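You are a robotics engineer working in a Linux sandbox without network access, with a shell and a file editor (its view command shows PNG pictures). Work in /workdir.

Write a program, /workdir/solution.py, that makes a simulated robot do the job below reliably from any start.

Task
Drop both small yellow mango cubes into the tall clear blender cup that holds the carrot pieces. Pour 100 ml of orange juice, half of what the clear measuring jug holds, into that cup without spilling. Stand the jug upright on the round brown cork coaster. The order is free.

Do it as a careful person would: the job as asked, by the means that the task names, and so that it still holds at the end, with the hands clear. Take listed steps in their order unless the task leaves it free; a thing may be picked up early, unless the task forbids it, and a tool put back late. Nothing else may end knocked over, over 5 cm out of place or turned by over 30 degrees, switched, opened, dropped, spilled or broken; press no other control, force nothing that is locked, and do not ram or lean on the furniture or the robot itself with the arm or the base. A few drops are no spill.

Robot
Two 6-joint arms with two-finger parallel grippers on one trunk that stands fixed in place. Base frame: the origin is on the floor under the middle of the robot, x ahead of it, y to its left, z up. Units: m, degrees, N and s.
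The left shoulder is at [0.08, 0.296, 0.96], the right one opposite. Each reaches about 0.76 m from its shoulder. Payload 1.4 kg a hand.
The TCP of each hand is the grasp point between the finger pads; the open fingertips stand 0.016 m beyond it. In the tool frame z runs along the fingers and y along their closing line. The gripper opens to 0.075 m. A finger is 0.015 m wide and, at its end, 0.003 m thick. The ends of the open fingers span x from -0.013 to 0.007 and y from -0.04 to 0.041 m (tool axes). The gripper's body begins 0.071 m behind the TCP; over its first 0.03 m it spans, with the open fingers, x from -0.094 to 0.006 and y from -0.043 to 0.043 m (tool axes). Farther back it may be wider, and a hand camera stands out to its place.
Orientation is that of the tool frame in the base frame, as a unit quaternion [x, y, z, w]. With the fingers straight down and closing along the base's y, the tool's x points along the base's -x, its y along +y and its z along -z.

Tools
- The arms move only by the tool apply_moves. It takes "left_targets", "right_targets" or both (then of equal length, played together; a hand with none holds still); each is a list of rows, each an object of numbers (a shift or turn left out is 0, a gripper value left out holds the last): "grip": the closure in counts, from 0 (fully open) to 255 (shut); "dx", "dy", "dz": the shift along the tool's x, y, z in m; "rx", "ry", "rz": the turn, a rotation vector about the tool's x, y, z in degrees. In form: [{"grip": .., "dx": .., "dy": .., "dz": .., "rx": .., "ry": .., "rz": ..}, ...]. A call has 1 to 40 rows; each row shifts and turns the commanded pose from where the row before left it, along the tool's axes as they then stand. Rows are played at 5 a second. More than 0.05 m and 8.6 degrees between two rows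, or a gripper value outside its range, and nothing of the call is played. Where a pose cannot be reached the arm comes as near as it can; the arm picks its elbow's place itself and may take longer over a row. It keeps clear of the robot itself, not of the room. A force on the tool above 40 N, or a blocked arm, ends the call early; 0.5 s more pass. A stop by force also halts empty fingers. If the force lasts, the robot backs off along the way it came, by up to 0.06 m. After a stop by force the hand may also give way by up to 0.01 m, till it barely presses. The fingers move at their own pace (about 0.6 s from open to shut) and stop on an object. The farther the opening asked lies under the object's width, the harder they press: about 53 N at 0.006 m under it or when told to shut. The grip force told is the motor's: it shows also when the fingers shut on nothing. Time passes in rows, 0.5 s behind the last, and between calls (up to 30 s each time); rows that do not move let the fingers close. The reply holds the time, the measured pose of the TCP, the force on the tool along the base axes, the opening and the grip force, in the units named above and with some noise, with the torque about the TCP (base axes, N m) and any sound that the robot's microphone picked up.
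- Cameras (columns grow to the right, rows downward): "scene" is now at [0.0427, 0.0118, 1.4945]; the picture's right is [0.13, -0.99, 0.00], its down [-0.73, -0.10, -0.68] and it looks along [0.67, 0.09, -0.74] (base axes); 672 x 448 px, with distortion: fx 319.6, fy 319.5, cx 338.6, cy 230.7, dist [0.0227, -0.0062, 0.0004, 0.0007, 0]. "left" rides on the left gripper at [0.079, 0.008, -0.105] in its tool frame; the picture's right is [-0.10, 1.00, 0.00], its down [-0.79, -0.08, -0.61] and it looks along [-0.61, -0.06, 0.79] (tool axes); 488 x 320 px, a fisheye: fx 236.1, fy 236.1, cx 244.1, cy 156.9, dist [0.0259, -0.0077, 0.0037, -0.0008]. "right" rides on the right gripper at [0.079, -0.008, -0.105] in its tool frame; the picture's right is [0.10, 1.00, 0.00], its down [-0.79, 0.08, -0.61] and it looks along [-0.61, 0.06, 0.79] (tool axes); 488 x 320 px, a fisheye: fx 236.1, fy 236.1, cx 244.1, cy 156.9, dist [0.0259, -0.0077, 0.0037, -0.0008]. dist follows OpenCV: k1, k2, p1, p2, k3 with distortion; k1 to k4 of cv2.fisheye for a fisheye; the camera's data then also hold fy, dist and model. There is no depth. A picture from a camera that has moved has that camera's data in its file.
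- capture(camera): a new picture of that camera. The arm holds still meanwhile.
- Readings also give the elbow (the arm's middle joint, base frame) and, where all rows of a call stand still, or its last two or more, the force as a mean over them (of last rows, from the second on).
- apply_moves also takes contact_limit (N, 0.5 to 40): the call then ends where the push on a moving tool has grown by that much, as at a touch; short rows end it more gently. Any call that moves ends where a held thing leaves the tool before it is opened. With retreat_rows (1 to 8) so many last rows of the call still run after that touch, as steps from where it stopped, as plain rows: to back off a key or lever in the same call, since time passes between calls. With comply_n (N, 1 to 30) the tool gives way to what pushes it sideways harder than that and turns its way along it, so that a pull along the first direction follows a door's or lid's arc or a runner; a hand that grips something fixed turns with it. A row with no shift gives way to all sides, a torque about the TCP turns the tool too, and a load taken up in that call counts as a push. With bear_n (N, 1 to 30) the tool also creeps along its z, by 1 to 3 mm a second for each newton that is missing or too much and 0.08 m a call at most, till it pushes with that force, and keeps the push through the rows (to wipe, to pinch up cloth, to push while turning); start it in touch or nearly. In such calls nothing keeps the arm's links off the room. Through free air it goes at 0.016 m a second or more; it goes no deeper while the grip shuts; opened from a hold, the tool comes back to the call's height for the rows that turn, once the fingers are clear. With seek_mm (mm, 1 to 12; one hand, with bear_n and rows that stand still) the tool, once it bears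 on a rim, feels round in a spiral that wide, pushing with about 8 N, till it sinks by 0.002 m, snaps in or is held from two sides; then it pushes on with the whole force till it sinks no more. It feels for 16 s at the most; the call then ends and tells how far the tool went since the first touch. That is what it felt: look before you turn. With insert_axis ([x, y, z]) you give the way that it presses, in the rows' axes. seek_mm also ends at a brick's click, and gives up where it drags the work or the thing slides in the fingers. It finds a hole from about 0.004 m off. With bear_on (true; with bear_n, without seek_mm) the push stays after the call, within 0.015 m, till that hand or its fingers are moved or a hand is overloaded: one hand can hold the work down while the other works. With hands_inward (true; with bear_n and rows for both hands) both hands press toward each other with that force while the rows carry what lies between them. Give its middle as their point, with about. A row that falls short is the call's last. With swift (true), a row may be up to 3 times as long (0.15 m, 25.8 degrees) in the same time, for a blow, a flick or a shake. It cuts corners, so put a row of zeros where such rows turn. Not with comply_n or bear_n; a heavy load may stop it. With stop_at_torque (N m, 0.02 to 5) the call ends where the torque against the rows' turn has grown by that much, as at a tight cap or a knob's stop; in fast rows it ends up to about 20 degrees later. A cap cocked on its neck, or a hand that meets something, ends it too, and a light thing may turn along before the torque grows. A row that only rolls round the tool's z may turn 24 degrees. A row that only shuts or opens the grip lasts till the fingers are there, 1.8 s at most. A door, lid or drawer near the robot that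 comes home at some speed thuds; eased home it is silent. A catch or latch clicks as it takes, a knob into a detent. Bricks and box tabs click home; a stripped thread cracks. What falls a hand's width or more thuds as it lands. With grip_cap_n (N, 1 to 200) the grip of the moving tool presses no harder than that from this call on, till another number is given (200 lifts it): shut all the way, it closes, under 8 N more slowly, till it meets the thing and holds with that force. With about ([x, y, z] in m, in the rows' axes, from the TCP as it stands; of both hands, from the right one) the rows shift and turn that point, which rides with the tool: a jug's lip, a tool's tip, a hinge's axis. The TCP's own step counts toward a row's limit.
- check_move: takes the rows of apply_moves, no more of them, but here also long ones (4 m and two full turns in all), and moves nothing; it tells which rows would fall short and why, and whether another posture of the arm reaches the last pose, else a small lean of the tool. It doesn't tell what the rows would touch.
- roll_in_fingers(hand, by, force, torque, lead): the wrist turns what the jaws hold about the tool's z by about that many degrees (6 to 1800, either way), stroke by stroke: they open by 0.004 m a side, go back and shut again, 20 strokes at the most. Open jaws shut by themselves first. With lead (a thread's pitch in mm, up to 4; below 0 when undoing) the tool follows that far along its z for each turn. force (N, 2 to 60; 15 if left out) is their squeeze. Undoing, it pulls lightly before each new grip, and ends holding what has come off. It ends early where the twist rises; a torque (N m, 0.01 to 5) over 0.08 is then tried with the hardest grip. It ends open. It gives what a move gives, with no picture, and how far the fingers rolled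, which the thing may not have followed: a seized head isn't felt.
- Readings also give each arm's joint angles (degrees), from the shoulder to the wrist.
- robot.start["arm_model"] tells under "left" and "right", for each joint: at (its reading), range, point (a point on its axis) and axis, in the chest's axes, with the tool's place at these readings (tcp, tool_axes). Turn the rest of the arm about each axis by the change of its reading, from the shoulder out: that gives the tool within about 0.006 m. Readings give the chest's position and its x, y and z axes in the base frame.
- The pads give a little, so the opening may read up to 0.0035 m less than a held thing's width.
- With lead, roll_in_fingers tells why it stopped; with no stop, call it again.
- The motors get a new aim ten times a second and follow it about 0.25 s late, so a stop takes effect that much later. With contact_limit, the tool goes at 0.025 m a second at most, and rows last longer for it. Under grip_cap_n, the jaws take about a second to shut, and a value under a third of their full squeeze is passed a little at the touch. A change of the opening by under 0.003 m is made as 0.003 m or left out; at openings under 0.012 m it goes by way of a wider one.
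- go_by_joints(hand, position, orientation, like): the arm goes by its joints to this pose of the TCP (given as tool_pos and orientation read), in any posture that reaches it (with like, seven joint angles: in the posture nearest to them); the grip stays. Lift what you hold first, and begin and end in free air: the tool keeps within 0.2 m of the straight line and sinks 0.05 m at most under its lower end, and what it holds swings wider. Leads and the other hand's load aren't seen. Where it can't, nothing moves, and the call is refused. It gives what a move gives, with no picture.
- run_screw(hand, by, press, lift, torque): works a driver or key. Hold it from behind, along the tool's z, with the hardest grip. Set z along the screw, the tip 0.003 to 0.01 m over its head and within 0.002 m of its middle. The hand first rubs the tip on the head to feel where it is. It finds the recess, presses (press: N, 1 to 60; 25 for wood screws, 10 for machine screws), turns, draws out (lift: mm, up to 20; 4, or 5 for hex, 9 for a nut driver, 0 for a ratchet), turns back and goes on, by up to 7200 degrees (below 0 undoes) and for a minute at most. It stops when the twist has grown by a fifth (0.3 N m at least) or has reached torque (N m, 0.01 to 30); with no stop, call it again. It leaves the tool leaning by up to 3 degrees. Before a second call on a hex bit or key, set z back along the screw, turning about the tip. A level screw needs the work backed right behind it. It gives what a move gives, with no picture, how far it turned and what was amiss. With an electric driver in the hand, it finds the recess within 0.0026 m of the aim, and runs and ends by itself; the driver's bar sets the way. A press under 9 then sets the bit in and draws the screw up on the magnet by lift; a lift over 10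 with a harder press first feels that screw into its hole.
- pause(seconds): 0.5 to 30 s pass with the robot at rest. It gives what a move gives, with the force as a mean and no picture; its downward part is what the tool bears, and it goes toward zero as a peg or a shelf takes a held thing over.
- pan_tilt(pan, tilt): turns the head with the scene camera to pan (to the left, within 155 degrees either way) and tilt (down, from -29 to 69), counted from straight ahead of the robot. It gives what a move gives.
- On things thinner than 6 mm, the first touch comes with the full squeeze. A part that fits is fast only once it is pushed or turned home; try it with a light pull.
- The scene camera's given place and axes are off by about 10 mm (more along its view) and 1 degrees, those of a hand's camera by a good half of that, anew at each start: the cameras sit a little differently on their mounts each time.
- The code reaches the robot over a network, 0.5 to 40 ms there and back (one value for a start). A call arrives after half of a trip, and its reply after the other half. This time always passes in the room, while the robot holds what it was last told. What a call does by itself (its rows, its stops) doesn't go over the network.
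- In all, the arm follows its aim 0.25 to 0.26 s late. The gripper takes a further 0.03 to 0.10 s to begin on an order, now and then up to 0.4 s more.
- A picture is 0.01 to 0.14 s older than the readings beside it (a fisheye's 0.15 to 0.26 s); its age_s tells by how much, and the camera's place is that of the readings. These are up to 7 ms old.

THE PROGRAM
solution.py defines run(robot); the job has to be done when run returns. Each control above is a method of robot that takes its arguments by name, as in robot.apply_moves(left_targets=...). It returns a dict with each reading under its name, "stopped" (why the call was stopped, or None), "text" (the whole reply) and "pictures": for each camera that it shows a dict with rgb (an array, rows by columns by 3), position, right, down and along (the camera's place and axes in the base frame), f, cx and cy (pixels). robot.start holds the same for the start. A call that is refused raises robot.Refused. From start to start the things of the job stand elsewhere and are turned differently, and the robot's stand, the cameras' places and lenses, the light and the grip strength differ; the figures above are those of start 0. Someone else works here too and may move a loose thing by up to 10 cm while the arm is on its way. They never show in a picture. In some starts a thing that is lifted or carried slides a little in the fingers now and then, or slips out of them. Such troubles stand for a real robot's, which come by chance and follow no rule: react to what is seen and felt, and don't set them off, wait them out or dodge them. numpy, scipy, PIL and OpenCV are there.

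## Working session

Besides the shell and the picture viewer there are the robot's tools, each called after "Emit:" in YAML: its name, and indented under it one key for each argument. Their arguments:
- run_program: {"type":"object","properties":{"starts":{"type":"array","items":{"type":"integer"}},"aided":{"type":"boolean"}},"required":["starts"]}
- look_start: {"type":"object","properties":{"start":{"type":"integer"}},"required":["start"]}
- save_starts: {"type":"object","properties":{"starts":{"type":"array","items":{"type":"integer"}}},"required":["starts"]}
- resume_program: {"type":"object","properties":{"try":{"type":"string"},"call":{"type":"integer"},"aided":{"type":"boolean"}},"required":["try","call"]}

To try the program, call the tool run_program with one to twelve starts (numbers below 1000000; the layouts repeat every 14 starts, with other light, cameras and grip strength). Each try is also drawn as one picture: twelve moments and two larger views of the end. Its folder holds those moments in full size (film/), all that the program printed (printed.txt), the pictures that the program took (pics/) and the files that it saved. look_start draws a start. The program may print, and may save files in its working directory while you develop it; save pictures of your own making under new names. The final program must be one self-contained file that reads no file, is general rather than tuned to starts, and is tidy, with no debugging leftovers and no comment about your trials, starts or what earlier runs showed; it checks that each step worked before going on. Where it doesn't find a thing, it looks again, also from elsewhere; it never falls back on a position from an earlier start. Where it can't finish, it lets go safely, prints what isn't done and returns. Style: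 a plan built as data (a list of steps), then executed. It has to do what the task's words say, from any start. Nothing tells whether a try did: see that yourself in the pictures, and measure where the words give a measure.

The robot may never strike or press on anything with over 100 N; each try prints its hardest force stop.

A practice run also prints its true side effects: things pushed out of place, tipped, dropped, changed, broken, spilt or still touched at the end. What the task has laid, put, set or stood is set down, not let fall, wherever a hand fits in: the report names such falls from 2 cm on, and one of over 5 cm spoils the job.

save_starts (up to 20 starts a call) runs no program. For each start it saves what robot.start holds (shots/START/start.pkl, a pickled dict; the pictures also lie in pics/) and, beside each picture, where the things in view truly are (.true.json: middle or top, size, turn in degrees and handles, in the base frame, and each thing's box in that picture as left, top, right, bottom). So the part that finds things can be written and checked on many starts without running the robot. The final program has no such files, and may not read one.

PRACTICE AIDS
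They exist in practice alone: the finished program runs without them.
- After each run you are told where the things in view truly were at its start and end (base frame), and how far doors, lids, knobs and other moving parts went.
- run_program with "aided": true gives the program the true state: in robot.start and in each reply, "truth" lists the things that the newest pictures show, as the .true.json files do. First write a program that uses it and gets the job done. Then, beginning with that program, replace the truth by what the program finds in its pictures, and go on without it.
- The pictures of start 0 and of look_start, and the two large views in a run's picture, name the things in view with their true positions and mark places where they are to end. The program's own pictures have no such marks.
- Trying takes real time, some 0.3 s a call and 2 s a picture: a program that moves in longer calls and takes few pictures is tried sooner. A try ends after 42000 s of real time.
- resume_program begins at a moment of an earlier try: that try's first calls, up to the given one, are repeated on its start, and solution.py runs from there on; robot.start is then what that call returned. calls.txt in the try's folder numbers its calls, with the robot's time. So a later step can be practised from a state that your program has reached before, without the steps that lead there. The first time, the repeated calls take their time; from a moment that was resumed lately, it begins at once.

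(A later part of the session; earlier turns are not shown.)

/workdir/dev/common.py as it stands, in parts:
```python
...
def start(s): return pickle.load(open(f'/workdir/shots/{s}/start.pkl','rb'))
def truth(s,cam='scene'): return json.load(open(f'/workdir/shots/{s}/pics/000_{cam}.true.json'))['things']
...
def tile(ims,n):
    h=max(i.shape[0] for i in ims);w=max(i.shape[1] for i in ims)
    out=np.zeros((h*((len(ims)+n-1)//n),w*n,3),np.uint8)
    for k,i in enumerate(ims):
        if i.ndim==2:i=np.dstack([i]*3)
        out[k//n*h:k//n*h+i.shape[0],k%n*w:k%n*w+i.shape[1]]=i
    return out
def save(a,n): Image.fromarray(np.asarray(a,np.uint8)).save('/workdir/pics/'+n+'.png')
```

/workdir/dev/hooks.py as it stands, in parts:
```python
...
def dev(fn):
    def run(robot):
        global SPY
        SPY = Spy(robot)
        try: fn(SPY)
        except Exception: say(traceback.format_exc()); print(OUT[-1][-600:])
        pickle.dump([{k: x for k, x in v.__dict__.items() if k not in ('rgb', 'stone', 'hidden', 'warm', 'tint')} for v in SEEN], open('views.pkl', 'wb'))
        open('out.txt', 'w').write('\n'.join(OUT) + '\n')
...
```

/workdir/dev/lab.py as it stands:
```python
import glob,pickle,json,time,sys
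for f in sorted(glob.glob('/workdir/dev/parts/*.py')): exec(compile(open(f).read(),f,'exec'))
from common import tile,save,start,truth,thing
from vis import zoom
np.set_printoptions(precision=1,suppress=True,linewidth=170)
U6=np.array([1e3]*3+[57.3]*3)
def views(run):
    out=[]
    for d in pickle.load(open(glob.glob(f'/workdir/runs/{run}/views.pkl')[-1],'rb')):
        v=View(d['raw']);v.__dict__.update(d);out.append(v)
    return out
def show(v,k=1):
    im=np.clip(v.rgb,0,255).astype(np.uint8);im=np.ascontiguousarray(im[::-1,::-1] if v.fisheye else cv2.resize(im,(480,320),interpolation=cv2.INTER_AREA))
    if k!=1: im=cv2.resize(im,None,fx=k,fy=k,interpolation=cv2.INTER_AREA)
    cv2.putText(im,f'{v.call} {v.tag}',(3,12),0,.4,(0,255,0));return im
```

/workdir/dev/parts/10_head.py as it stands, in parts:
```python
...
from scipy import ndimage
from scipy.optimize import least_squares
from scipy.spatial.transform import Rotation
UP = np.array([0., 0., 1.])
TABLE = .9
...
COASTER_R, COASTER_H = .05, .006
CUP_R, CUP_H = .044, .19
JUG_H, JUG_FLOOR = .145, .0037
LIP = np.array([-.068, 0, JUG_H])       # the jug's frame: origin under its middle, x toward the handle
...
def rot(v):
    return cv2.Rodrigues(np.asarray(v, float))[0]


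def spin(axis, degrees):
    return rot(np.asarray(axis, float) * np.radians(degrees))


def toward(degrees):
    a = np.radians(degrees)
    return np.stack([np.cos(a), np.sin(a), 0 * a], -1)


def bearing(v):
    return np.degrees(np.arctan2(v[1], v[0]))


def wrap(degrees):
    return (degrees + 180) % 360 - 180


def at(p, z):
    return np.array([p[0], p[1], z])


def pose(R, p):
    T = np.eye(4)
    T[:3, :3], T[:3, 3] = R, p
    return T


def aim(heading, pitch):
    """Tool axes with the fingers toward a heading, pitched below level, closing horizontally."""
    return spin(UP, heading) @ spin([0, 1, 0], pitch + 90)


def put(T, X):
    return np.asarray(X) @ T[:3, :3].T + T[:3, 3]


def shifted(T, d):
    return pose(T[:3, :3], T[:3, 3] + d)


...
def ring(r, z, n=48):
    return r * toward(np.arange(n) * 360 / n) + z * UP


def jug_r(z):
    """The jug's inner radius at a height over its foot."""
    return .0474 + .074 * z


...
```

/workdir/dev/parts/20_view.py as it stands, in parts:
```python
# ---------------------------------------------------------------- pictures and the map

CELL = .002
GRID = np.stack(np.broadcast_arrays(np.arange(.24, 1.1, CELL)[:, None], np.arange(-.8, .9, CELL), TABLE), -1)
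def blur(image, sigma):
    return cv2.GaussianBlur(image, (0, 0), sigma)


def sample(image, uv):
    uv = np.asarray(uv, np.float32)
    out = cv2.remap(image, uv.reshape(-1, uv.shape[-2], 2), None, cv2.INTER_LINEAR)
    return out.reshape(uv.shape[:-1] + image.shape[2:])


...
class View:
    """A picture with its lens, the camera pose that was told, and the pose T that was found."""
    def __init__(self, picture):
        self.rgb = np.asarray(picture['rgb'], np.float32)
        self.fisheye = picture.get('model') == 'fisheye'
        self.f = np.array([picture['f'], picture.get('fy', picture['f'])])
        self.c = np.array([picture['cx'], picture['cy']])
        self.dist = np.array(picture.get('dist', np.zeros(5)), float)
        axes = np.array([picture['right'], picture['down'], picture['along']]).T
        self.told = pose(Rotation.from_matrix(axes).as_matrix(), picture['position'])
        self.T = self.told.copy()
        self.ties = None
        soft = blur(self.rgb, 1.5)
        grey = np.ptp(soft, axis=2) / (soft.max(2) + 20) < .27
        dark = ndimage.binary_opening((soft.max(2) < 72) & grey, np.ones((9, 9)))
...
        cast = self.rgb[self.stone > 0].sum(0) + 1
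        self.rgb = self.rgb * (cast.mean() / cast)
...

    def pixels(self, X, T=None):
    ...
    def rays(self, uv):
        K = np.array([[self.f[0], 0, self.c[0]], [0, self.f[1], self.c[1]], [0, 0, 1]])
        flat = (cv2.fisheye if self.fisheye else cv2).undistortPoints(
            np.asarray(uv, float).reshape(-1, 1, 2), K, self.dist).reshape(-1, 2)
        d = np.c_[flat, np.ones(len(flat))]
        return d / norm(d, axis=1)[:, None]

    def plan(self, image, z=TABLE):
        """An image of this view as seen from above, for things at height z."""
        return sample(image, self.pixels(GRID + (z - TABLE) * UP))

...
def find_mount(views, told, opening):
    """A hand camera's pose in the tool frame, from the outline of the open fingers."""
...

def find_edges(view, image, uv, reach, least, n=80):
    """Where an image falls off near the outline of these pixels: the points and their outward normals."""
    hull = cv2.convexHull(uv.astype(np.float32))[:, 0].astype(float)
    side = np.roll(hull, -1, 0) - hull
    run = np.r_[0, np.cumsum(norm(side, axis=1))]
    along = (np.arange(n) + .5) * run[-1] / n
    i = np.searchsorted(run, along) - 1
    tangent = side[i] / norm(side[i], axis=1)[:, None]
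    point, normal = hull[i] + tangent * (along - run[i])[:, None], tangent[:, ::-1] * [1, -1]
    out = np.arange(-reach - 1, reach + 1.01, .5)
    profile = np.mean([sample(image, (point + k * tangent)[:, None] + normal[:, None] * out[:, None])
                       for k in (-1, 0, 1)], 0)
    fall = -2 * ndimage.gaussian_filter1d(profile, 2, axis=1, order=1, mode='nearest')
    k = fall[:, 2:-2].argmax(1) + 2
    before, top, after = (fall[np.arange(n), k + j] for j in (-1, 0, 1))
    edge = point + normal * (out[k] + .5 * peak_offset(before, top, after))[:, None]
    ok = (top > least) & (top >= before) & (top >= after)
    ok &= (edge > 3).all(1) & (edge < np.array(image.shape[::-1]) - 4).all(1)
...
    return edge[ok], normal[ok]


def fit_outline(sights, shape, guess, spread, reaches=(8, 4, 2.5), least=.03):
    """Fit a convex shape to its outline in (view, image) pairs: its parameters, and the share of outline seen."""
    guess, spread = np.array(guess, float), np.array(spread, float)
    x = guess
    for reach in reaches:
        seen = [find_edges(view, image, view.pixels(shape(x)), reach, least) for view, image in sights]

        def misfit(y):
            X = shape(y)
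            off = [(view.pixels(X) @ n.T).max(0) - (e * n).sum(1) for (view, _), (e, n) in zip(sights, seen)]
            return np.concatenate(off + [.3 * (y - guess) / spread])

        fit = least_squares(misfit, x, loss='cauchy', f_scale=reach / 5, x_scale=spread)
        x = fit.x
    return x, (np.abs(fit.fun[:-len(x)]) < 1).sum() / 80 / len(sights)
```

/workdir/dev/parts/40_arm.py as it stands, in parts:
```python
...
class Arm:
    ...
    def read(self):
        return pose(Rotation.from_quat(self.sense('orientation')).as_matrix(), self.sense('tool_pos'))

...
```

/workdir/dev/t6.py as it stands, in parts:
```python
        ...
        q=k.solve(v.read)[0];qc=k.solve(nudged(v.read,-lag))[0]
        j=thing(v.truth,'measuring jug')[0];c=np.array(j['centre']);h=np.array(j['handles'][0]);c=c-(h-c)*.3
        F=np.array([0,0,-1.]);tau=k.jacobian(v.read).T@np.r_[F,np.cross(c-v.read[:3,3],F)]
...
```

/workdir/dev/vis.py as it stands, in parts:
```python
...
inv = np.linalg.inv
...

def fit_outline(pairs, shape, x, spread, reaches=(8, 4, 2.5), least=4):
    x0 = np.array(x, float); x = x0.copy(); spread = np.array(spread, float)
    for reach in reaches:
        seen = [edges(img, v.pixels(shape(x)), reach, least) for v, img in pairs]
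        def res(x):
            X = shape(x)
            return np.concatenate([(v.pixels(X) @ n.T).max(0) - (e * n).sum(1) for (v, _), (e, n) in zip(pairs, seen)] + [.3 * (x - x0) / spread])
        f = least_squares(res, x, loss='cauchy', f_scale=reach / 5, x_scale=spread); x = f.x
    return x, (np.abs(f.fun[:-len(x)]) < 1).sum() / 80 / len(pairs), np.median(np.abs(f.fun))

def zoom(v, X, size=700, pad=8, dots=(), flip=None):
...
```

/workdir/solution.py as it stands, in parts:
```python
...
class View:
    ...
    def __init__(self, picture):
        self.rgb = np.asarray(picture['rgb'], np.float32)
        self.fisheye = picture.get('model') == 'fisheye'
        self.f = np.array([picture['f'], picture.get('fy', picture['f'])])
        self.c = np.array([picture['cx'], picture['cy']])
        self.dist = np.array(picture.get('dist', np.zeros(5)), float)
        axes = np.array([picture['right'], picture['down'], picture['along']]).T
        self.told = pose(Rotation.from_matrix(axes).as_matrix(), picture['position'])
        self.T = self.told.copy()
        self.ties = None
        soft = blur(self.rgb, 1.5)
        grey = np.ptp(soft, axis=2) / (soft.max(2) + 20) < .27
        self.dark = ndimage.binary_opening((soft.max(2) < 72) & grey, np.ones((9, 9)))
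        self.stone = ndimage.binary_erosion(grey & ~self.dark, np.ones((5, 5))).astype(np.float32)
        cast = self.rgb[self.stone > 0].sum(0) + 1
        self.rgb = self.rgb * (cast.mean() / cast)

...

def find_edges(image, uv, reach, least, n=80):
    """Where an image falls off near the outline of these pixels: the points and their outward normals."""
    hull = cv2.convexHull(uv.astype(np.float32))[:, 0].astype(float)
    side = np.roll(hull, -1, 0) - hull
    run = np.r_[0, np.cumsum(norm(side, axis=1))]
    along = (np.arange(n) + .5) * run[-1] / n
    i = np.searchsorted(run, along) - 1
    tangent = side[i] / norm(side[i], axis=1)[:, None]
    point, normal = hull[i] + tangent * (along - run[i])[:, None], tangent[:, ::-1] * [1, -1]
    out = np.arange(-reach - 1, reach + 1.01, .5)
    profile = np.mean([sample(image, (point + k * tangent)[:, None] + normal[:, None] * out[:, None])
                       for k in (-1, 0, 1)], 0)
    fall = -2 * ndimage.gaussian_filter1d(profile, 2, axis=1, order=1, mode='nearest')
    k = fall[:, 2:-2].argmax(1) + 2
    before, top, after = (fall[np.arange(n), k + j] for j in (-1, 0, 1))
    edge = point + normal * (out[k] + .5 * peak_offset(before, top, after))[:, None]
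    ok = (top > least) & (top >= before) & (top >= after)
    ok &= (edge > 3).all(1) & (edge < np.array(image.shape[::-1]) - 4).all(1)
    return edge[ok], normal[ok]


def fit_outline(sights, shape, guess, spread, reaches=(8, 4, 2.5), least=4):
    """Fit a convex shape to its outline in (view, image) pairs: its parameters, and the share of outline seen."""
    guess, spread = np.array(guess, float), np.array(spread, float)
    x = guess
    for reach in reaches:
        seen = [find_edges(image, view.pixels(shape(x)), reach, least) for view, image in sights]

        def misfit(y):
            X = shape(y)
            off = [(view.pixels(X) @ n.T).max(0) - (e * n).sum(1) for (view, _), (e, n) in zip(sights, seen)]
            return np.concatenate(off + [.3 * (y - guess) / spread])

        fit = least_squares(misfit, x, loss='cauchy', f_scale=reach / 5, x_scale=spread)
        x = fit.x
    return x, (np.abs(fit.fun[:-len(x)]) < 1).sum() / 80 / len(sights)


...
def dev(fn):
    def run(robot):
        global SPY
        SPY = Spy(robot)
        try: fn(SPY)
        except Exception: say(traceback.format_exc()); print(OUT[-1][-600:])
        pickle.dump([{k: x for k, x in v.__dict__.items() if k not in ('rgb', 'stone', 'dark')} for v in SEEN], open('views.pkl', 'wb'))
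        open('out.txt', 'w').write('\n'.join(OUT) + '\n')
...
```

View /workdir/pics/z.png

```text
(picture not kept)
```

```bash
cd /workdir/dev; python3 - <<'E'
p='parts/20_view.py';s=open(p).read()
s=s.replace("""        self.rgb = self.rgb * (cast.mean() / cast)
""","""        self.rgb = self.rgb * (cast.mean() / cast)
        r, g, b = np.moveaxis(blur(self.rgb, .6), 2, 0)
        light = (r + g + b) / 3 + 20
        self.warm = (r - b) / light                 # high on juice, cork, wood and fruit
        self.tint = ((r + b) / 2 - g) / light       # purple and red are above 0, green and yellow below
""")
s=s.replace("def find_edges(image, uv,","def find_edges(view, image, uv,").replace("find_edges(image, view.pixels","find_edges(view, image, view.pixels")
s=s.replace("    return edge[ok], normal[ok]","    ok &= sample(view.hidden, edge) == 0\n    return edge[ok], normal[ok]")
s=s.replace("""        self.dark = ndimage.binary_opening((soft.max(2) < 72) & grey, np.ones((9, 9)))
        self.stone = ndimage.binary_erosion(grey & ~self.dark, np.ones((5, 5))).astype(np.float32)
""","""        dark = ndimage.binary_opening((soft.max(2) < 72) & grey, np.ones((9, 9)))
        self.hidden = ndimage.maximum_filter(dark, 7).astype(np.float32)        # by the robot's hands
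        self.stone = ndimage.minimum_filter(grey & ~dark, 5).astype(np.float32)
""")
s=s.replace("reaches=(8, 4, 2.5), least=4)","reaches=(8, 4, 2.5), least=.03)")
open(p,'w').write(s)
s=open('hooks.py').read().replace("('rgb', 'stone', 'dark')","('rgb', 'stone', 'hidden', 'warm', 'tint')");open('hooks.py','w').write(s)
E
cat > t7.py <<'E'
from lab import *
V=views('004_start2');ims=[]
for t in ('lifted','tilt0','tilt30','tilt60'):
    v=[v for v in V if v.tag==t][0]
    l=np.log(v.rgb[...,0]+10)
    ims+=[show(v),np.clip(128+blur(v.tint,.8)*3000,0,255).astype(np.uint8)[::-1,::-1],np.clip(128+(blur(l,.8)-blur(l,3))*2500,0,255).astype(np.uint8)[::-1,::-1]]
save(tile(ims,3),'z')
E
python3 t7.py
```

```text
(no output)
```

View /workdir/pics/z.png

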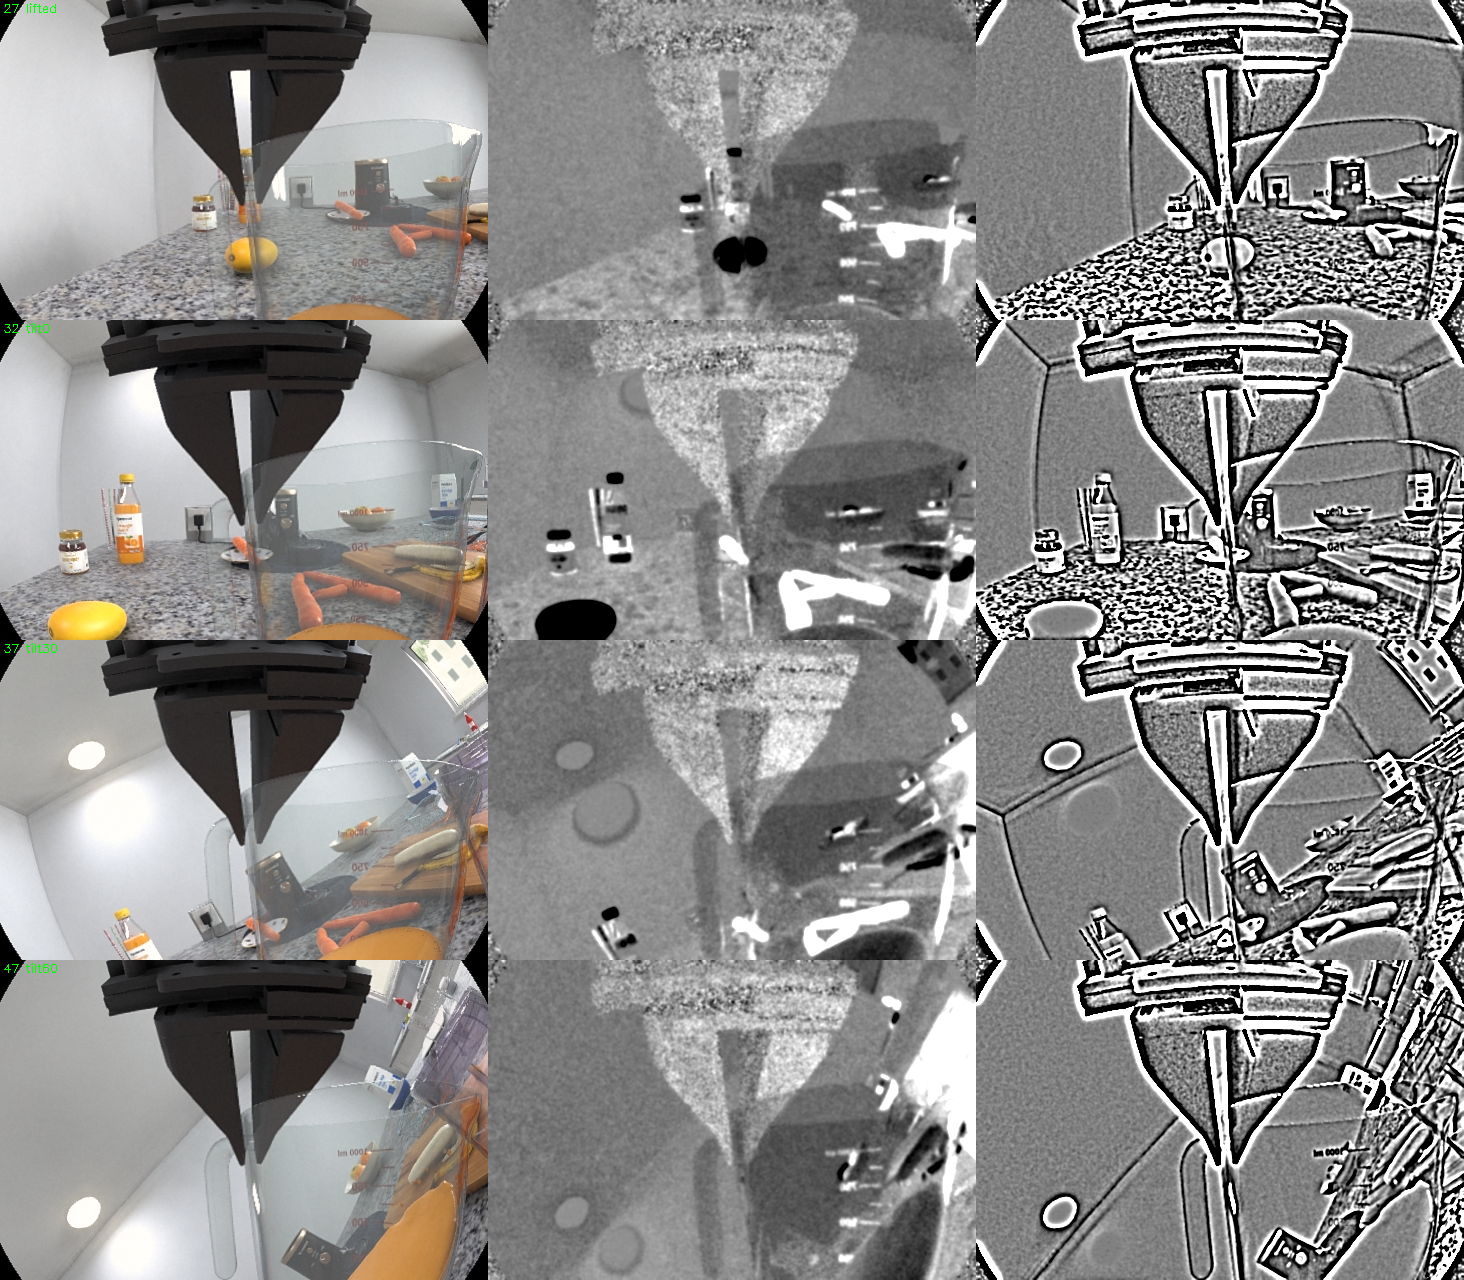

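```bash
cd /workdir/dev; cat > parts/30_find.py <<'E'
# ---------------------------------------------------------------- finding things

CUP_SHAPE = [(.003, .023), (.012, .029), (.04, .034), (.1, .040), (.165, .0445), (CUP_H, CUP_R)]   # height, radius
CUP_POINTS = np.concatenate([ring(r, z) for z, r in CUP_SHAPE])
SCALE = [(.037, -112, -78), (.0525, -112, -102), (.0673, -112, -78), (.081, -112, -102),
         (.095, -112, -78), (.108, -112, -102), (.121, -112, -68)]      # the jug's red marks: height, from, to
MARKS = np.concatenate([(jug_r(z) + .002) * toward(np.arange(a + .5, b, 1.5)) + z * UP for z, a, b in SCALE])
RIM = (jug_r(JUG_H) + .001) * toward(np.arange(-156, 157, 3.)) + JUG_H * UP
IN_REACH = (GRID[..., 0] < .86) & (np.abs(GRID[..., 1]) < .7)


def summits(score, count, apart):
    """The highest local maxima of a plan image, as counter points."""
    top = (score == ndimage.maximum_filter(score, int(apart / CELL))) & (score > 0) & IN_REACH
    return GRID[top][np.argsort(-score[top])[:count]]


def disc_mean(image, outer, inner=0.):
    n = int(outer / CELL)
    r = np.hypot(*np.mgrid[-n:n + 1, -n:n + 1]) * CELL
    kernel = ((r <= outer) & (r >= inner)).astype(np.float32)
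    return cv2.filter2D(image.astype(np.float32), -1, kernel / kernel.sum())


def juice_ml(level, up=UP):
    """What the jug holds under a level; the level is measured along up, given in the jug's frame."""
    z = JUG_FLOOR + (np.arange(2000) + .5) / 2000 * (JUG_H - JUG_FLOOR)
    c = np.clip((level - z * up[2]) / (norm(up[:2]) + 1e-4) / jug_r(z), -1, 1)
    return 1e6 * (JUG_H - JUG_FLOOR) * np.mean(jug_r(z) ** 2 * (np.arccos(-c) + c * np.sqrt(1 - c * c)))


def juice_level(ml, up=UP):
    return brentq(lambda level: juice_ml(level, up) - ml, -.16, .16)


def juice_points(level, up=UP):
    """The wetted part of the wall, in the jug's frame."""
    foot, top = ring(jug_r(JUG_FLOOR), JUG_FLOOR, 120), ring(jug_r(JUG_H), JUG_H, 120)
    wet = (level - foot @ up) / ((top - foot) @ up)
    keep = wet >= min(0, np.sort(wet)[-9])
    foot, rise = foot[keep], ((top - foot) * np.clip(wet, 0, 1)[:, None])[keep]
    return np.concatenate([foot + k * rise for k in (0, .25, .5, .75, 1)])


def standing_juice(x, foot=TABLE):
    return np.r_[ring(jug_r(JUG_FLOOR), JUG_FLOOR), ring(jug_r(x[2]), x[2])] + at(x, foot)


def find_discs(view):
    """The juice in the standing jug as (x, y, level), and the coaster's middle; None for what doesn't show."""
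    tan = view.plan(((view.warm > .25) & (np.abs(view.tint + .02) < .07)).astype(np.float32), TABLE + .012)
    rough = np.abs(view.rgb[..., 0] - blur(view.rgb[..., 0], 1.5)) / (view.rgb[..., 0] + 20)
    juice = coaster = None
    for p in summits(disc_mean(tan, .046) - disc_mean(tan, .08, .064) - .3, 5, .08):
        x, seen = fit_outline([(view, view.warm)], standing_juice, at(p, .02), [.02] * 3)
        if seen > .55 and juice is None and x[2] > .0125:
            juice = x
        elif coaster is None and np.median(sample(rough, view.pixels(ring(.025, 0) + p))) > .008:
            flat = np.r_[ring(COASTER_R, TABLE + .001), ring(COASTER_R, TABLE + COASTER_H)]
            x, seen = fit_outline([(view, view.warm)], lambda y: flat * [y[2], y[2], 1] + at(y, 0), at(x, 1), [.02] * 3)
            coaster = x[:2] if seen > .5 and abs(x[2] - 1) < .07 else None
    return juice, coaster


def mark_contrast(view, points, up):
    """How well a red stroke, narrow along up, shows at these points: from -1 to 1."""
    tint = blur(view.tint, .5)
    on, over, under = (sample(tint, view.pixels(points + k * up)) for k in (0, .0055, -.0055))
    calm = np.exp(-((over - under) / .05) ** 2) * (1 - sample(view.hidden, view.pixels(points)))
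    return np.tanh((on - (over + under) / 2) / .04) * calm


def find_handle(views, place, foot=TABLE):
    """The way the jug's handle points, read off its scale, and by how much that beats any other way."""
    yaws = np.arange(0, 360, 1.)
    points = np.array([MARKS @ spin(UP, yaw).T for yaw in yaws])
    outward = points * [1, 1, 0] / norm(points[..., :2], axis=-1, keepdims=True)
    points, score = points + at(place, foot), 0
    for view in views:
        ray = points - view.T[:3, 3]
        facing = np.abs((ray * outward).sum(-1)) / norm(ray[..., :2], axis=-1)
        score = score + (mark_contrast(view, points, UP) * np.minimum(1.5 * facing, 1)).mean(1)
    score = ndimage.gaussian_filter1d(score, 1.5, mode='wrap')
    best = yaws[score.argmax()]
    return wrap(best), score.max() - score[np.abs(wrap(yaws - best)) > 45].max()


def find_held_jug(view, guess, grip):
    """The jug's pose in the fingers, from its rim and scale, searched round a guess; and how well they show."""
    light = np.log(view.rgb[..., 0] + 10)
    rim, marks, up = put(guess, RIM) - grip, put(guess, MARKS) - grip, guess[:3, 2]
    out = grip - guess[:3, 3] - up * (up @ (grip - guess[:3, 3]))
    axes = np.array([out / norm(out), np.cross(up, out) / norm(out), up])
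    spread, dice = np.array([.0015, .006, .007, .09, .06, .08]), np.random.default_rng(0)

    def rate(x, soft):
        R = Rotation.from_rotvec((x * spread)[:, 3:] @ axes).as_matrix()
        origin, ups = (grip + (x * spread)[:, :3] @ axes)[:, None], (R @ up)[:, None]
        edge = rim @ R.transpose(0, 2, 1) + origin
        over, under = (view.pixels(edge + k * ups) for k in (.0007 * soft, -.0007 * soft))
        step = sum(np.tanh((sample(image, over) - sample(image, under)) / size)
                   for image, size in ((blur(light, .7 * soft), .06), (blur(view.tint, .7 * soft), .008)))
        step = step * (1 - sample(view.hidden, over)) * (1 - sample(view.hidden, under))
        return step.mean(1) + mark_contrast(view, marks @ R.transpose(0, 2, 1) + origin, ups).mean(1)

    crowd = np.r_[dice.normal(size=(1500, 6)), .25 * dice.normal(size=(300, 6))]
    for soft in np.geomspace(5, 1.2, 24):
        score = rate(crowd, soft)
        best = crowd[np.argsort(.006 * (crowd ** 2).sum(1) - score)[:40]]
        a, b, c = best[dice.integers(40, size=(3, 260))]
        crowd = np.r_[best, a + .5 * (b - c) + .01 * dice.normal(size=a.shape)]
    x = best[0] * spread
    move = pose(rot(x[3:] @ axes), grip + x[:3] @ axes) @ pose(np.eye(3), -grip)
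    return move @ guess, rate(best[:1], 1.2)[0]


def measure_tipped_juice(view, jug, ml):
    """The ml in a tipped jug, from the outline of the juice; and the share of that outline seen."""
    up = jug[2, :3]
    across = np.cross(UP, up) / norm(up[:2])

    def plane(x):
        return x[0], rot(x[1] * across + x[2] * np.cross(up, across)) @ up

    def shape(x):
        return put(shifted(jug, x[3:]), juice_points(*plane(x)))

    x, seen = fit_outline([(view, view.warm)], shape, [juice_level(ml, up), 0, 0, 0, 0, 0],
                          [.02, .004, .003, .0002, .0002, .0002], (12, 6, 3, 2.5))
    return juice_ml(*plane(x)), seen


def fit_cup(views, guess, reaches=(8, 4, 2.5)):
    sights = [(v, np.clip(blur(v.tint, .7), 0, .06)) for v in views]
    x, seen = fit_outline(sights, lambda y: CUP_POINTS * [y[2], y[2], 1] + at(y, TABLE), at(guess, 1),
                          [.02, .02, .02], reaches, .004)
    return x[:2], seen


def find_cup(view):
    """The middle of the purple-tinted cup with carrot in its foot, or None."""
    purple = ((view.tint > .018) & (view.hidden == 0)).astype(np.float32)
    glass = purple * (view.warm < .2)
    carrot = ((view.tint > .05) & (view.warm > .4)).astype(np.float32)
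    score = disc_mean(view.plan(carrot, TABLE + .04), .024) * disc_mean(view.plan(purple, TABLE + .01), .024)
    score *= disc_mean(view.plan(glass, TABLE + .15), .04)
    score *= 1 - disc_mean(view.plan(purple, TABLE + .01), .06, .04)
    fits = [fit_cup([view], p) for p in summits(score - .05, 3, .08)]
    return next((x for x, seen in fits if seen > .4), None)


def cube_colour(view):
    r, g, b = np.moveaxis(blur(view.rgb, .6), 2, 0)
    return (view.tint < -.085) & (view.warm > .7) & (g - b < .76 * (r - b))


def yellow_blobs(view):
    """Patches of mango colour: the ray to each one's middle, the angle it spans, and its pixels."""
    labels, count = ndimage.label(ndimage.binary_opening(cube_colour(view), np.ones((2, 2))))
    blobs = []
    for i in range(1, count + 1):
        uv = np.argwhere(labels == i)[:, ::-1]
        if len(uv) >= 12:
            middle = uv.mean(0)
            ray, right, down = view.rays([middle, middle + [1, 0], middle + [0, 1]])
            blobs.append((view.T[:3, :3] @ ray, np.sqrt(len(uv) * norm(np.cross(right - ray, down - ray))), uv))
    return blobs


def bare_counter(view):
    """For each cell of the plan, how far bare counter stretches round it; and where something lies on it."""
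    grey = view.plan(np.log(view.rgb.mean(2) + 20))
    speckled = blur(np.minimum(np.abs(grey - blur(grey, 3)), .06), 3) > .03
    top = ndimage.binary_fill_holes(ndimage.binary_opening(speckled, np.ones((15, 15))))
    thing = ndimage.binary_opening(view.plan(view.stone) < .5, np.ones((5, 5)))
    return CELL * ndimage.distance_transform_edt(np.pad(top & ~thing, 1))[1:-1, 1:-1], thing


E
sed -i 's/from scipy.optimize import least_squares/from scipy.optimize import brentq, least_squares/' parts/10_head.py
cat > t8.py <<'E'
from lab import *
ims=[]
for s in range(20):
    v=View(start(s)['pictures']['scene']);T=truth(s);t=time.time()
    j,c=find_discs(v);cup=find_cup(v)
    tj=thing(T,'measuring jug')[0];tj=np.array(tj['centre'])-.0185*toward(tj['yaw'])
    e=lambda a,b:None if a is None else (a[:2]-np.array(b)[:2])*1e3
    o=[]
    for ray,ang,uv in yellow_blobs(v):
        p=v.T[:3,3]+ray*(.932-v.T[2,3])/ray[2];d=min(norm(p-m['centre']) for m in thing(T,'mango piece'))
        if p[0]<.86:o.append('%s%.0f'%('*' if d<.04 else '',1e3*ang*norm(p-v.T[:3,3])))
    print(s,e(j,tj),j is not None and round(juice_ml(j[2])),e(c,thing(T,'coaster')[0]['centre']),e(cup,thing(T,'blender cup')[0]['centre']),*o)
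    if s in (3,5,7,18):
        b,th=bare_counter(v);im=v.plan(v.rgb);im[b>.001,1]+=30;im[b>.075,2]+=70;im[v.plan(cube_colour(v).astype('f'))>.5]=(255,0,255);ims.append(np.clip(im,0,255)[::-1,::-1][60:,70:-70])
save(tile(ims,2),'z')
E
python3 t8.py
cat > t9.py <<'E'
from lab import *
V=views('004_start2');ims=[]
M=find_mount(V[2:5],View(start(2)['pictures']['left']).told if 0 else inv(V[2].read)@View(V[2].raw).told,.075)
H=[v for v in V if v.tag and v.fisheye and v.read[1,3]>-.1 and getattr(v,'jug',False) is not False]
ml=205
for v in H:
    tool=v.T@inv(M);t=time.time()
    J,sc=find_held_jug(v,v.jug,tool[:3,3]);G=inv(J)@tool
    az=bearing(G[:3,3]);tr=thing(v.truth,'measuring jug')[0];tilt=np.degrees(np.arccos(J[2,2]))
    o=''
    if tilt>40: ml,seen=measure_tipped_juice(v,J,ml);o='%.0f %.2f'%(ml,seen)
    print(v.tag,'%.2f az %.1f r %.1f z %.1f'%(sc,az,norm(G[:2,3])*1e3,G[2,3]*1e3),Rotation.from_matrix(spin(UP,90-az)@G[:3,:3]@aim(0,30).T).as_rotvec(degrees=True),'tilt %.1f'%tilt,tr['tilt'],(put(J,[.0185,0,.0725])-tr['centre'])*1e3,o,round(time.time()-t,1))
    if v.tag in('lifted','tilt60','tilt74'): ims.append(zoom(v,put(J,np.r_[RIM,MARKS]),490,pad=25,dots=[put(J,RIM),put(J,MARKS[::3]),put(J,juice_points(juice_level(ml,J[2,:3]),J[2,:3]))[::2],put(J,[LIP])]))
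save(tile(ims,3),'y')
E
python3 t9.py
```

```text
0 [-34.4  10.9] 187 [-30.8  14.2] [-41.8  14.6] 36 *52 20 21
1 [-130.7 -359.8] 64 None [-10.3 -16.1] 53 47 *20 *23
2 [-153.3 -467.5] 108 [3.4 2.2] [-7.  13.4] 44 56 *23 *23
3 [  53.8 -355.3] 74 [124.7  53.6] [-14.2   7. ] 54 53 *21 *23
4 [-144.8 -433.4] 108 [-4.9  8.2] [-9.7 19.7] 58 41 *20 *23
5 [ -50.7 -394.5] 86 [-16.4  -2. ] [-23.1   1.5] 40 55 *24 *20
6 [-114.6 -207.3] 72 [ 6.7 -8.9] [  3.3 -10.5] 49 55 12 18 *21 *22
7 [-155.5 -250.6] 68 None [-7.8 -7.6] 53 *17 *20
8 [-4.  26.6] 220 [235.3 -16.9] [-10.8  24.1] 48 53 *20 *20
9 [-133.3 -327. ] 87 [4.  6.3] [-0.8 11.7] 56 58 *21 *21
10 [-18.6  -4.2] 201 [-21.9   1.8] [-26.8  -0.3] 43 52 *19 *20
11 [-4.2 28.9] 215 [-0.9 34.1] [-3.7 28.3] 48 55 *21 *23
12 [-195.2 -191.6] 73 [4.5 1.2] [-4.  3.] 54 57 *19 *23
13 [-33.4   9.7] 203 [-38.3  10.1] [-40.6   7. ] 53 54 *19 20
14 [ -39.9 -253.4] 75 None [-22.7  -8.9] 47 54 *21 *22
15 [-3.3 -4. ] 207 [5.7 3.4] [-1.1  4.6] 45 54 *22 *23
16 [-165.4 -483. ] 80 [-10.3 -12.4] [-14.8 -14.7] 54 54 *22 *21
17 [-11.3  -8.8] 194 [-12.5   5.7] [-17.6  -1.1] 47 53 *21 *21
18 [-133.9 -445.2] 84 [ 4.6 -3. ] [-0.4  0.6] 54 42 *19 *22
19 [ -22.7 -388.8] 80 [11.5  3.7] [7.3 3.4] 49 53 *22 *20
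lifted 1.10 az 35.3 r 56.5 z 130.7 [-3.8  0.3  4.5] tilt 4.9 5 [3.7 7.6 1.2]  0.3
tilt0 1.29 az 29.8 r 57.4 z 132.9 [-2.6  0.4  7. ] tilt 4.4 5 [ 3.   4.4 -0. ]  0.3
tilt30 1.05 az 24.5 r 57.3 z 132.7 [-3.   0.9  8.7] tilt 27.8 27 [0.6 6.9 1.5]  0.3
tilt55 1.28 az 26.3 r 57.7 z 133.9 [-2.1  0.4  8.1] tilt 52.5 53 [ 0.9  6.8 -0.3] 212 0.35 0.3
tilt60 1.29 az 23.6 r 58.3 z 134.2 [-2.   0.7 10.3] tilt 58.0 58 [-4.   4.8  3.7] 186 0.29 0.3
tilt63 1.01 az 30.0 r 56.9 z 131.4 [-3.  -0.6  0.4] tilt 60.7 60 [1.7 1.9 7.8] 189 0.34 0.3
tilt66 1.33 az 22.3 r 58.1 z 134.5 [-1.6  0.7 11.4] tilt 63.0 63 [-5.   4.4  1.4] 182 0.34 0.3
tilt68 1.09 az 32.6 r 54.7 z 133.1 [-2.3  0.   6.3] tilt 65.1 65 [-0.4  3.2  6. ] 168 0.36 0.4
tilt70 1.24 az 27.1 r 57.2 z 133.7 [-2.   0.6  9.3] tilt 67.2 67 [-2.   4.3  3.3] 180 0.23 0.4
tilt72 1.30 az 27.0 r 57.6 z 133.6 [-1.9  0.4  8.8] tilt 68.9 69 [-2.9  2.9  3. ] 164 0.31 0.4
tilt74 1.08 az 31.3 r 55.2 z 132.5 [-2.4  0.3  6.3] tilt 71.5 71 [-1.5  3.1  6.1] 104 0.24 0.4
tilt55 1.29 az 27.4 r 57.7 z 133.5 [-2.1  0.4  7.7] tilt 53.1 53 [-0.5  5.8  3.5] 122 0.34 0.3
tilt0 1.21 az 29.3 r 57.4 z 132.6 [-2.5  0.5  6.5] tilt 3.9 4 [2.6 4.7 0.6]  0.3
```

View /workdir/pics/z.png

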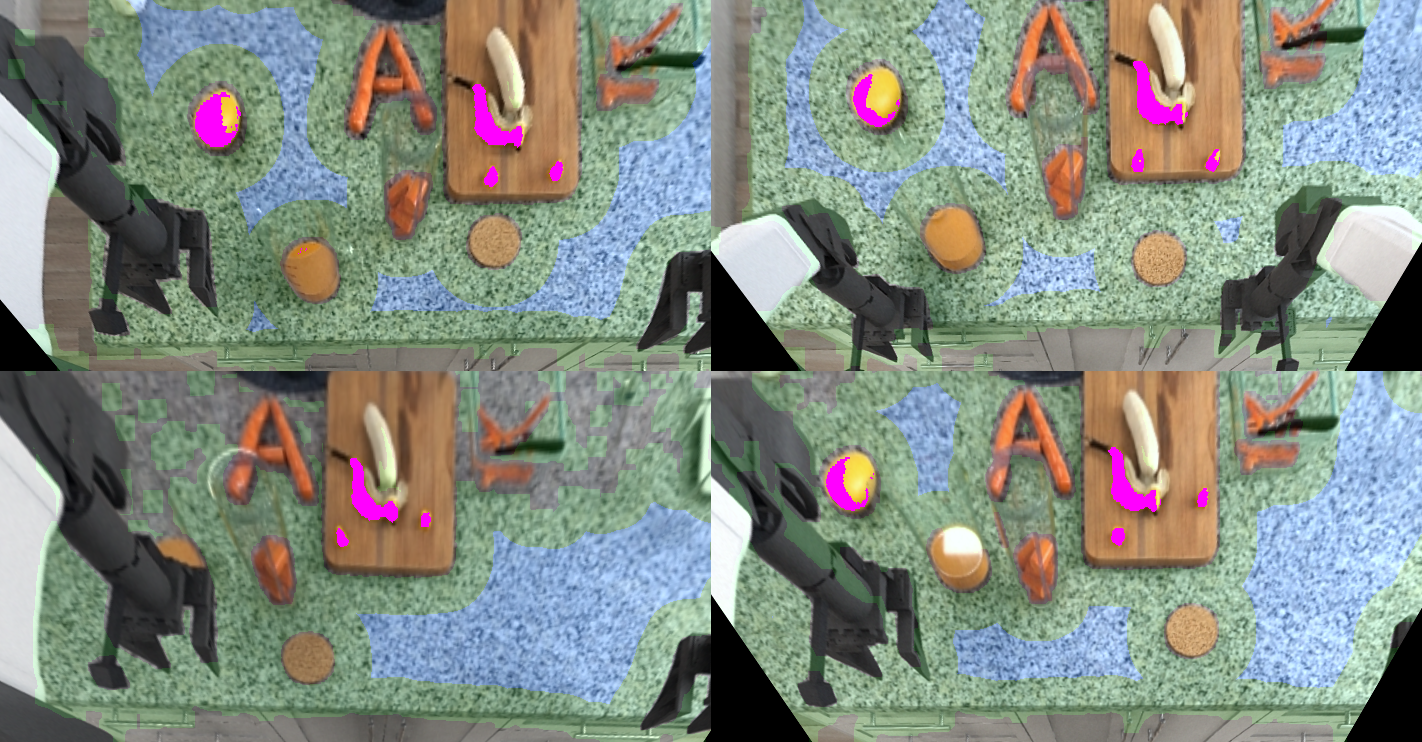

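View /workdir/pics/y.png

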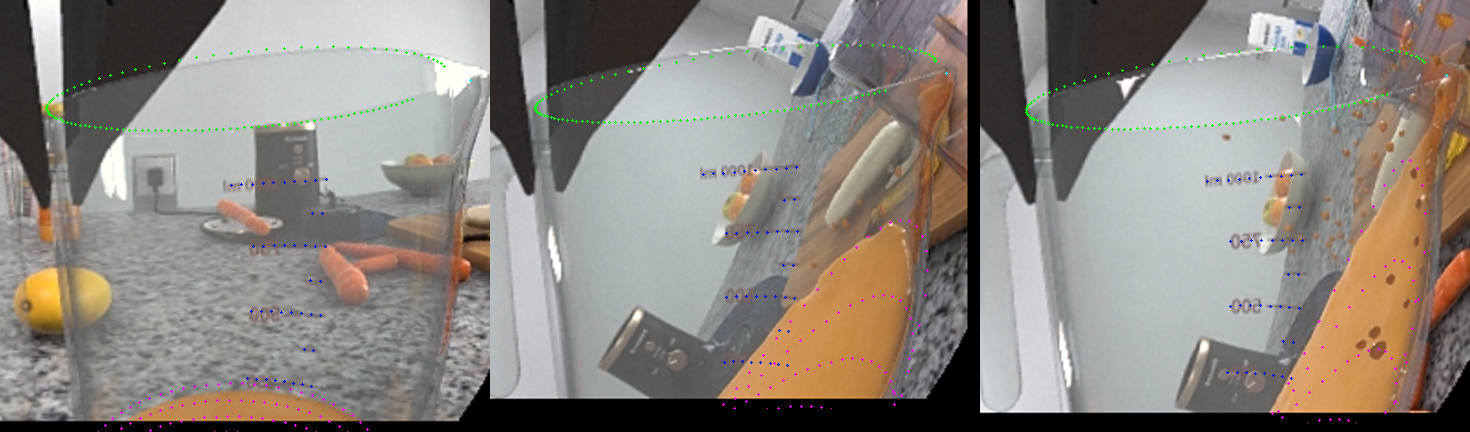

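```bash
cd /workdir/dev; cat > t10.py <<'E'
from lab import *
A={'j':[],'c':[],'o':[]}
for s in range(20):
    view=View(start(s)['pictures']['scene']);T=truth(s)
    tan = view.plan(((view.warm > .25) & (np.abs(view.tint + .02) < .07)).astype(np.float32), TABLE + .012)
    g=np.log(view.rgb.mean(2)+20);rough = np.abs(blur(g,.6) - blur(g, 1.8))
    for p in summits(disc_mean(tan, .046) - disc_mean(tan, .08, .064) - .3, 5, .08):
        x, seen = fit_outline([(view, view.warm)], standing_juice, at(p, .02), [.02] * 3)
        k='j' if norm(x[:2]-thing(T,'measuring jug')[0]['centre'][:2])<.06 else 'c' if norm(x[:2]-thing(T,'coaster')[0]['centre'][:2])<.05 else 'o'
        P=view.pixels(np.concatenate([ring(r,0) for r in (.01,.02,.03)])+at(x,.9+x[2]/2));Q=view.pixels(np.concatenate([ring(r,0) for r in (.08,.09,.1)])+at(x,.9))
        A[k].append([s,seen*100,x[2]*1e3,100*np.median(sample(view.warm,P)),100*np.median(sample(rough,P))/np.median(sample(rough,Q)),1000*np.median(sample(view.tint,P))])
for k in A: print(k);print(np.array(A[k]).T.round().astype(int))
E
python3 t10.py
```

```text
j
[[  0   1   3   6   7   8  10  11  12  13  14  15  16  17  17  19]
 [ 72  90  82  81  30  98  85  84  59  94  65  80  85  81  81 100]
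 [ 29  28  32  32  19  33  31  32   1  31  34  31  30  30  30  33]
 [ 73  74  80  75  -1  83  67  75  66  79  73  77  75  79  79  79]
 [  6  10   9  15 160   8  11   7  42   5   5  12  16   8   8  10]
 [-10 -10 -17  -8   4 -32  -9 -23  -8 -20  -3 -20 -15 -23 -23 -17]]
c
[[  0   1   2   2   2   2   2   3   4   4   4   4   4   5   5   5   5   5   6   6   6   7   8   9   9   9   9   9  10  11  12  12  12  12  13  14  15  15  15  16  16
   16  17  18  18  18  18  18  19  19  19  19]
 [100 100  91  91  91  91  91 100  82  82  82  82  82  91  91  91  91  91 100 100 100 100  50  86  86  86  86  86 100 100  96  96  96  96 100 100 100 100 100  98  98
   98 100  88  88  88  88  88  94  94  94  94]
 [  8  13  19  19  19  19  19  14  18  18  18  18  18  16  16  16  16  16  14  14  14  13  11  16  16  16  16  16  12  10  14  14  14  14  11  14  12  12  12  15  15
   15   9  15  15  15  15  15  15  15  15  15]
 [ 52  53  50  50  50  50  50  52  50  50  50  50  50  51  51  51  51  51  53  53  53  51  47  50  50  50  50  50  49  50  54  54  54  54  50  52  52  52  52  51  51
   51  50  49  49  49  49  49  52  52  52  52]
 [ 53  38  53  53  53  53  53  34  44  44  44  44  44  66  66  66  66  66  43  43  43  36  83  77  77  77  77  77  40  43  52  52  52  52  46  42  46  46  46  80  80
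   80  46  57  57  57  57  57  47  47  47  47]
 [-19 -22 -22 -22 -22 -22 -22 -24 -25 -25 -25 -25 -25 -20 -20 -19 -19 -19 -21 -21 -21 -14 -18 -19 -19 -19 -19 -19 -25 -25 -21 -21 -21 -21 -23 -15 -24 -24 -24 -20 -20
  -20 -25 -21 -21 -21 -21 -21 -22 -22 -22 -22]]
o
[[ 0  0  0  1  1  1  3  3  3  6  7  7  7  8  8  8 10 10 10 11 11 11 13 13 13 14 14 14 15 16 17 17]
 [20 24 44 45 51 32 52 29 30 39 42 34 41 32 42 46 40 20 15 48 29 44 49 25 25 26 34 21 21 31 28 20]
 [ 4 44  4  3 16 55 64 25  4 41 29 10  4 49 47 12 64  5 30 63  3 16 57  1 47 -4 46 28 20  7 50 20]
 [64 58 65 65 61 56 67 53 67 61 61 62 65 55 64 61 64 53 50 64 64 60 64 62 53 63 55 54 53 60 64 53]
 [42 26 29 31 29 41 33 37 30 30 26 71 36 49 26 29 25 35 38 22 44 31 20 61 40 58 57 39 40 69 28 30]
 [26 21 17 21 28 18 16 16 25 35 31 23 18 15 16 29 15 17 14  4 13 26 16 25 18 26 14 18 12 21 15 14]]
```

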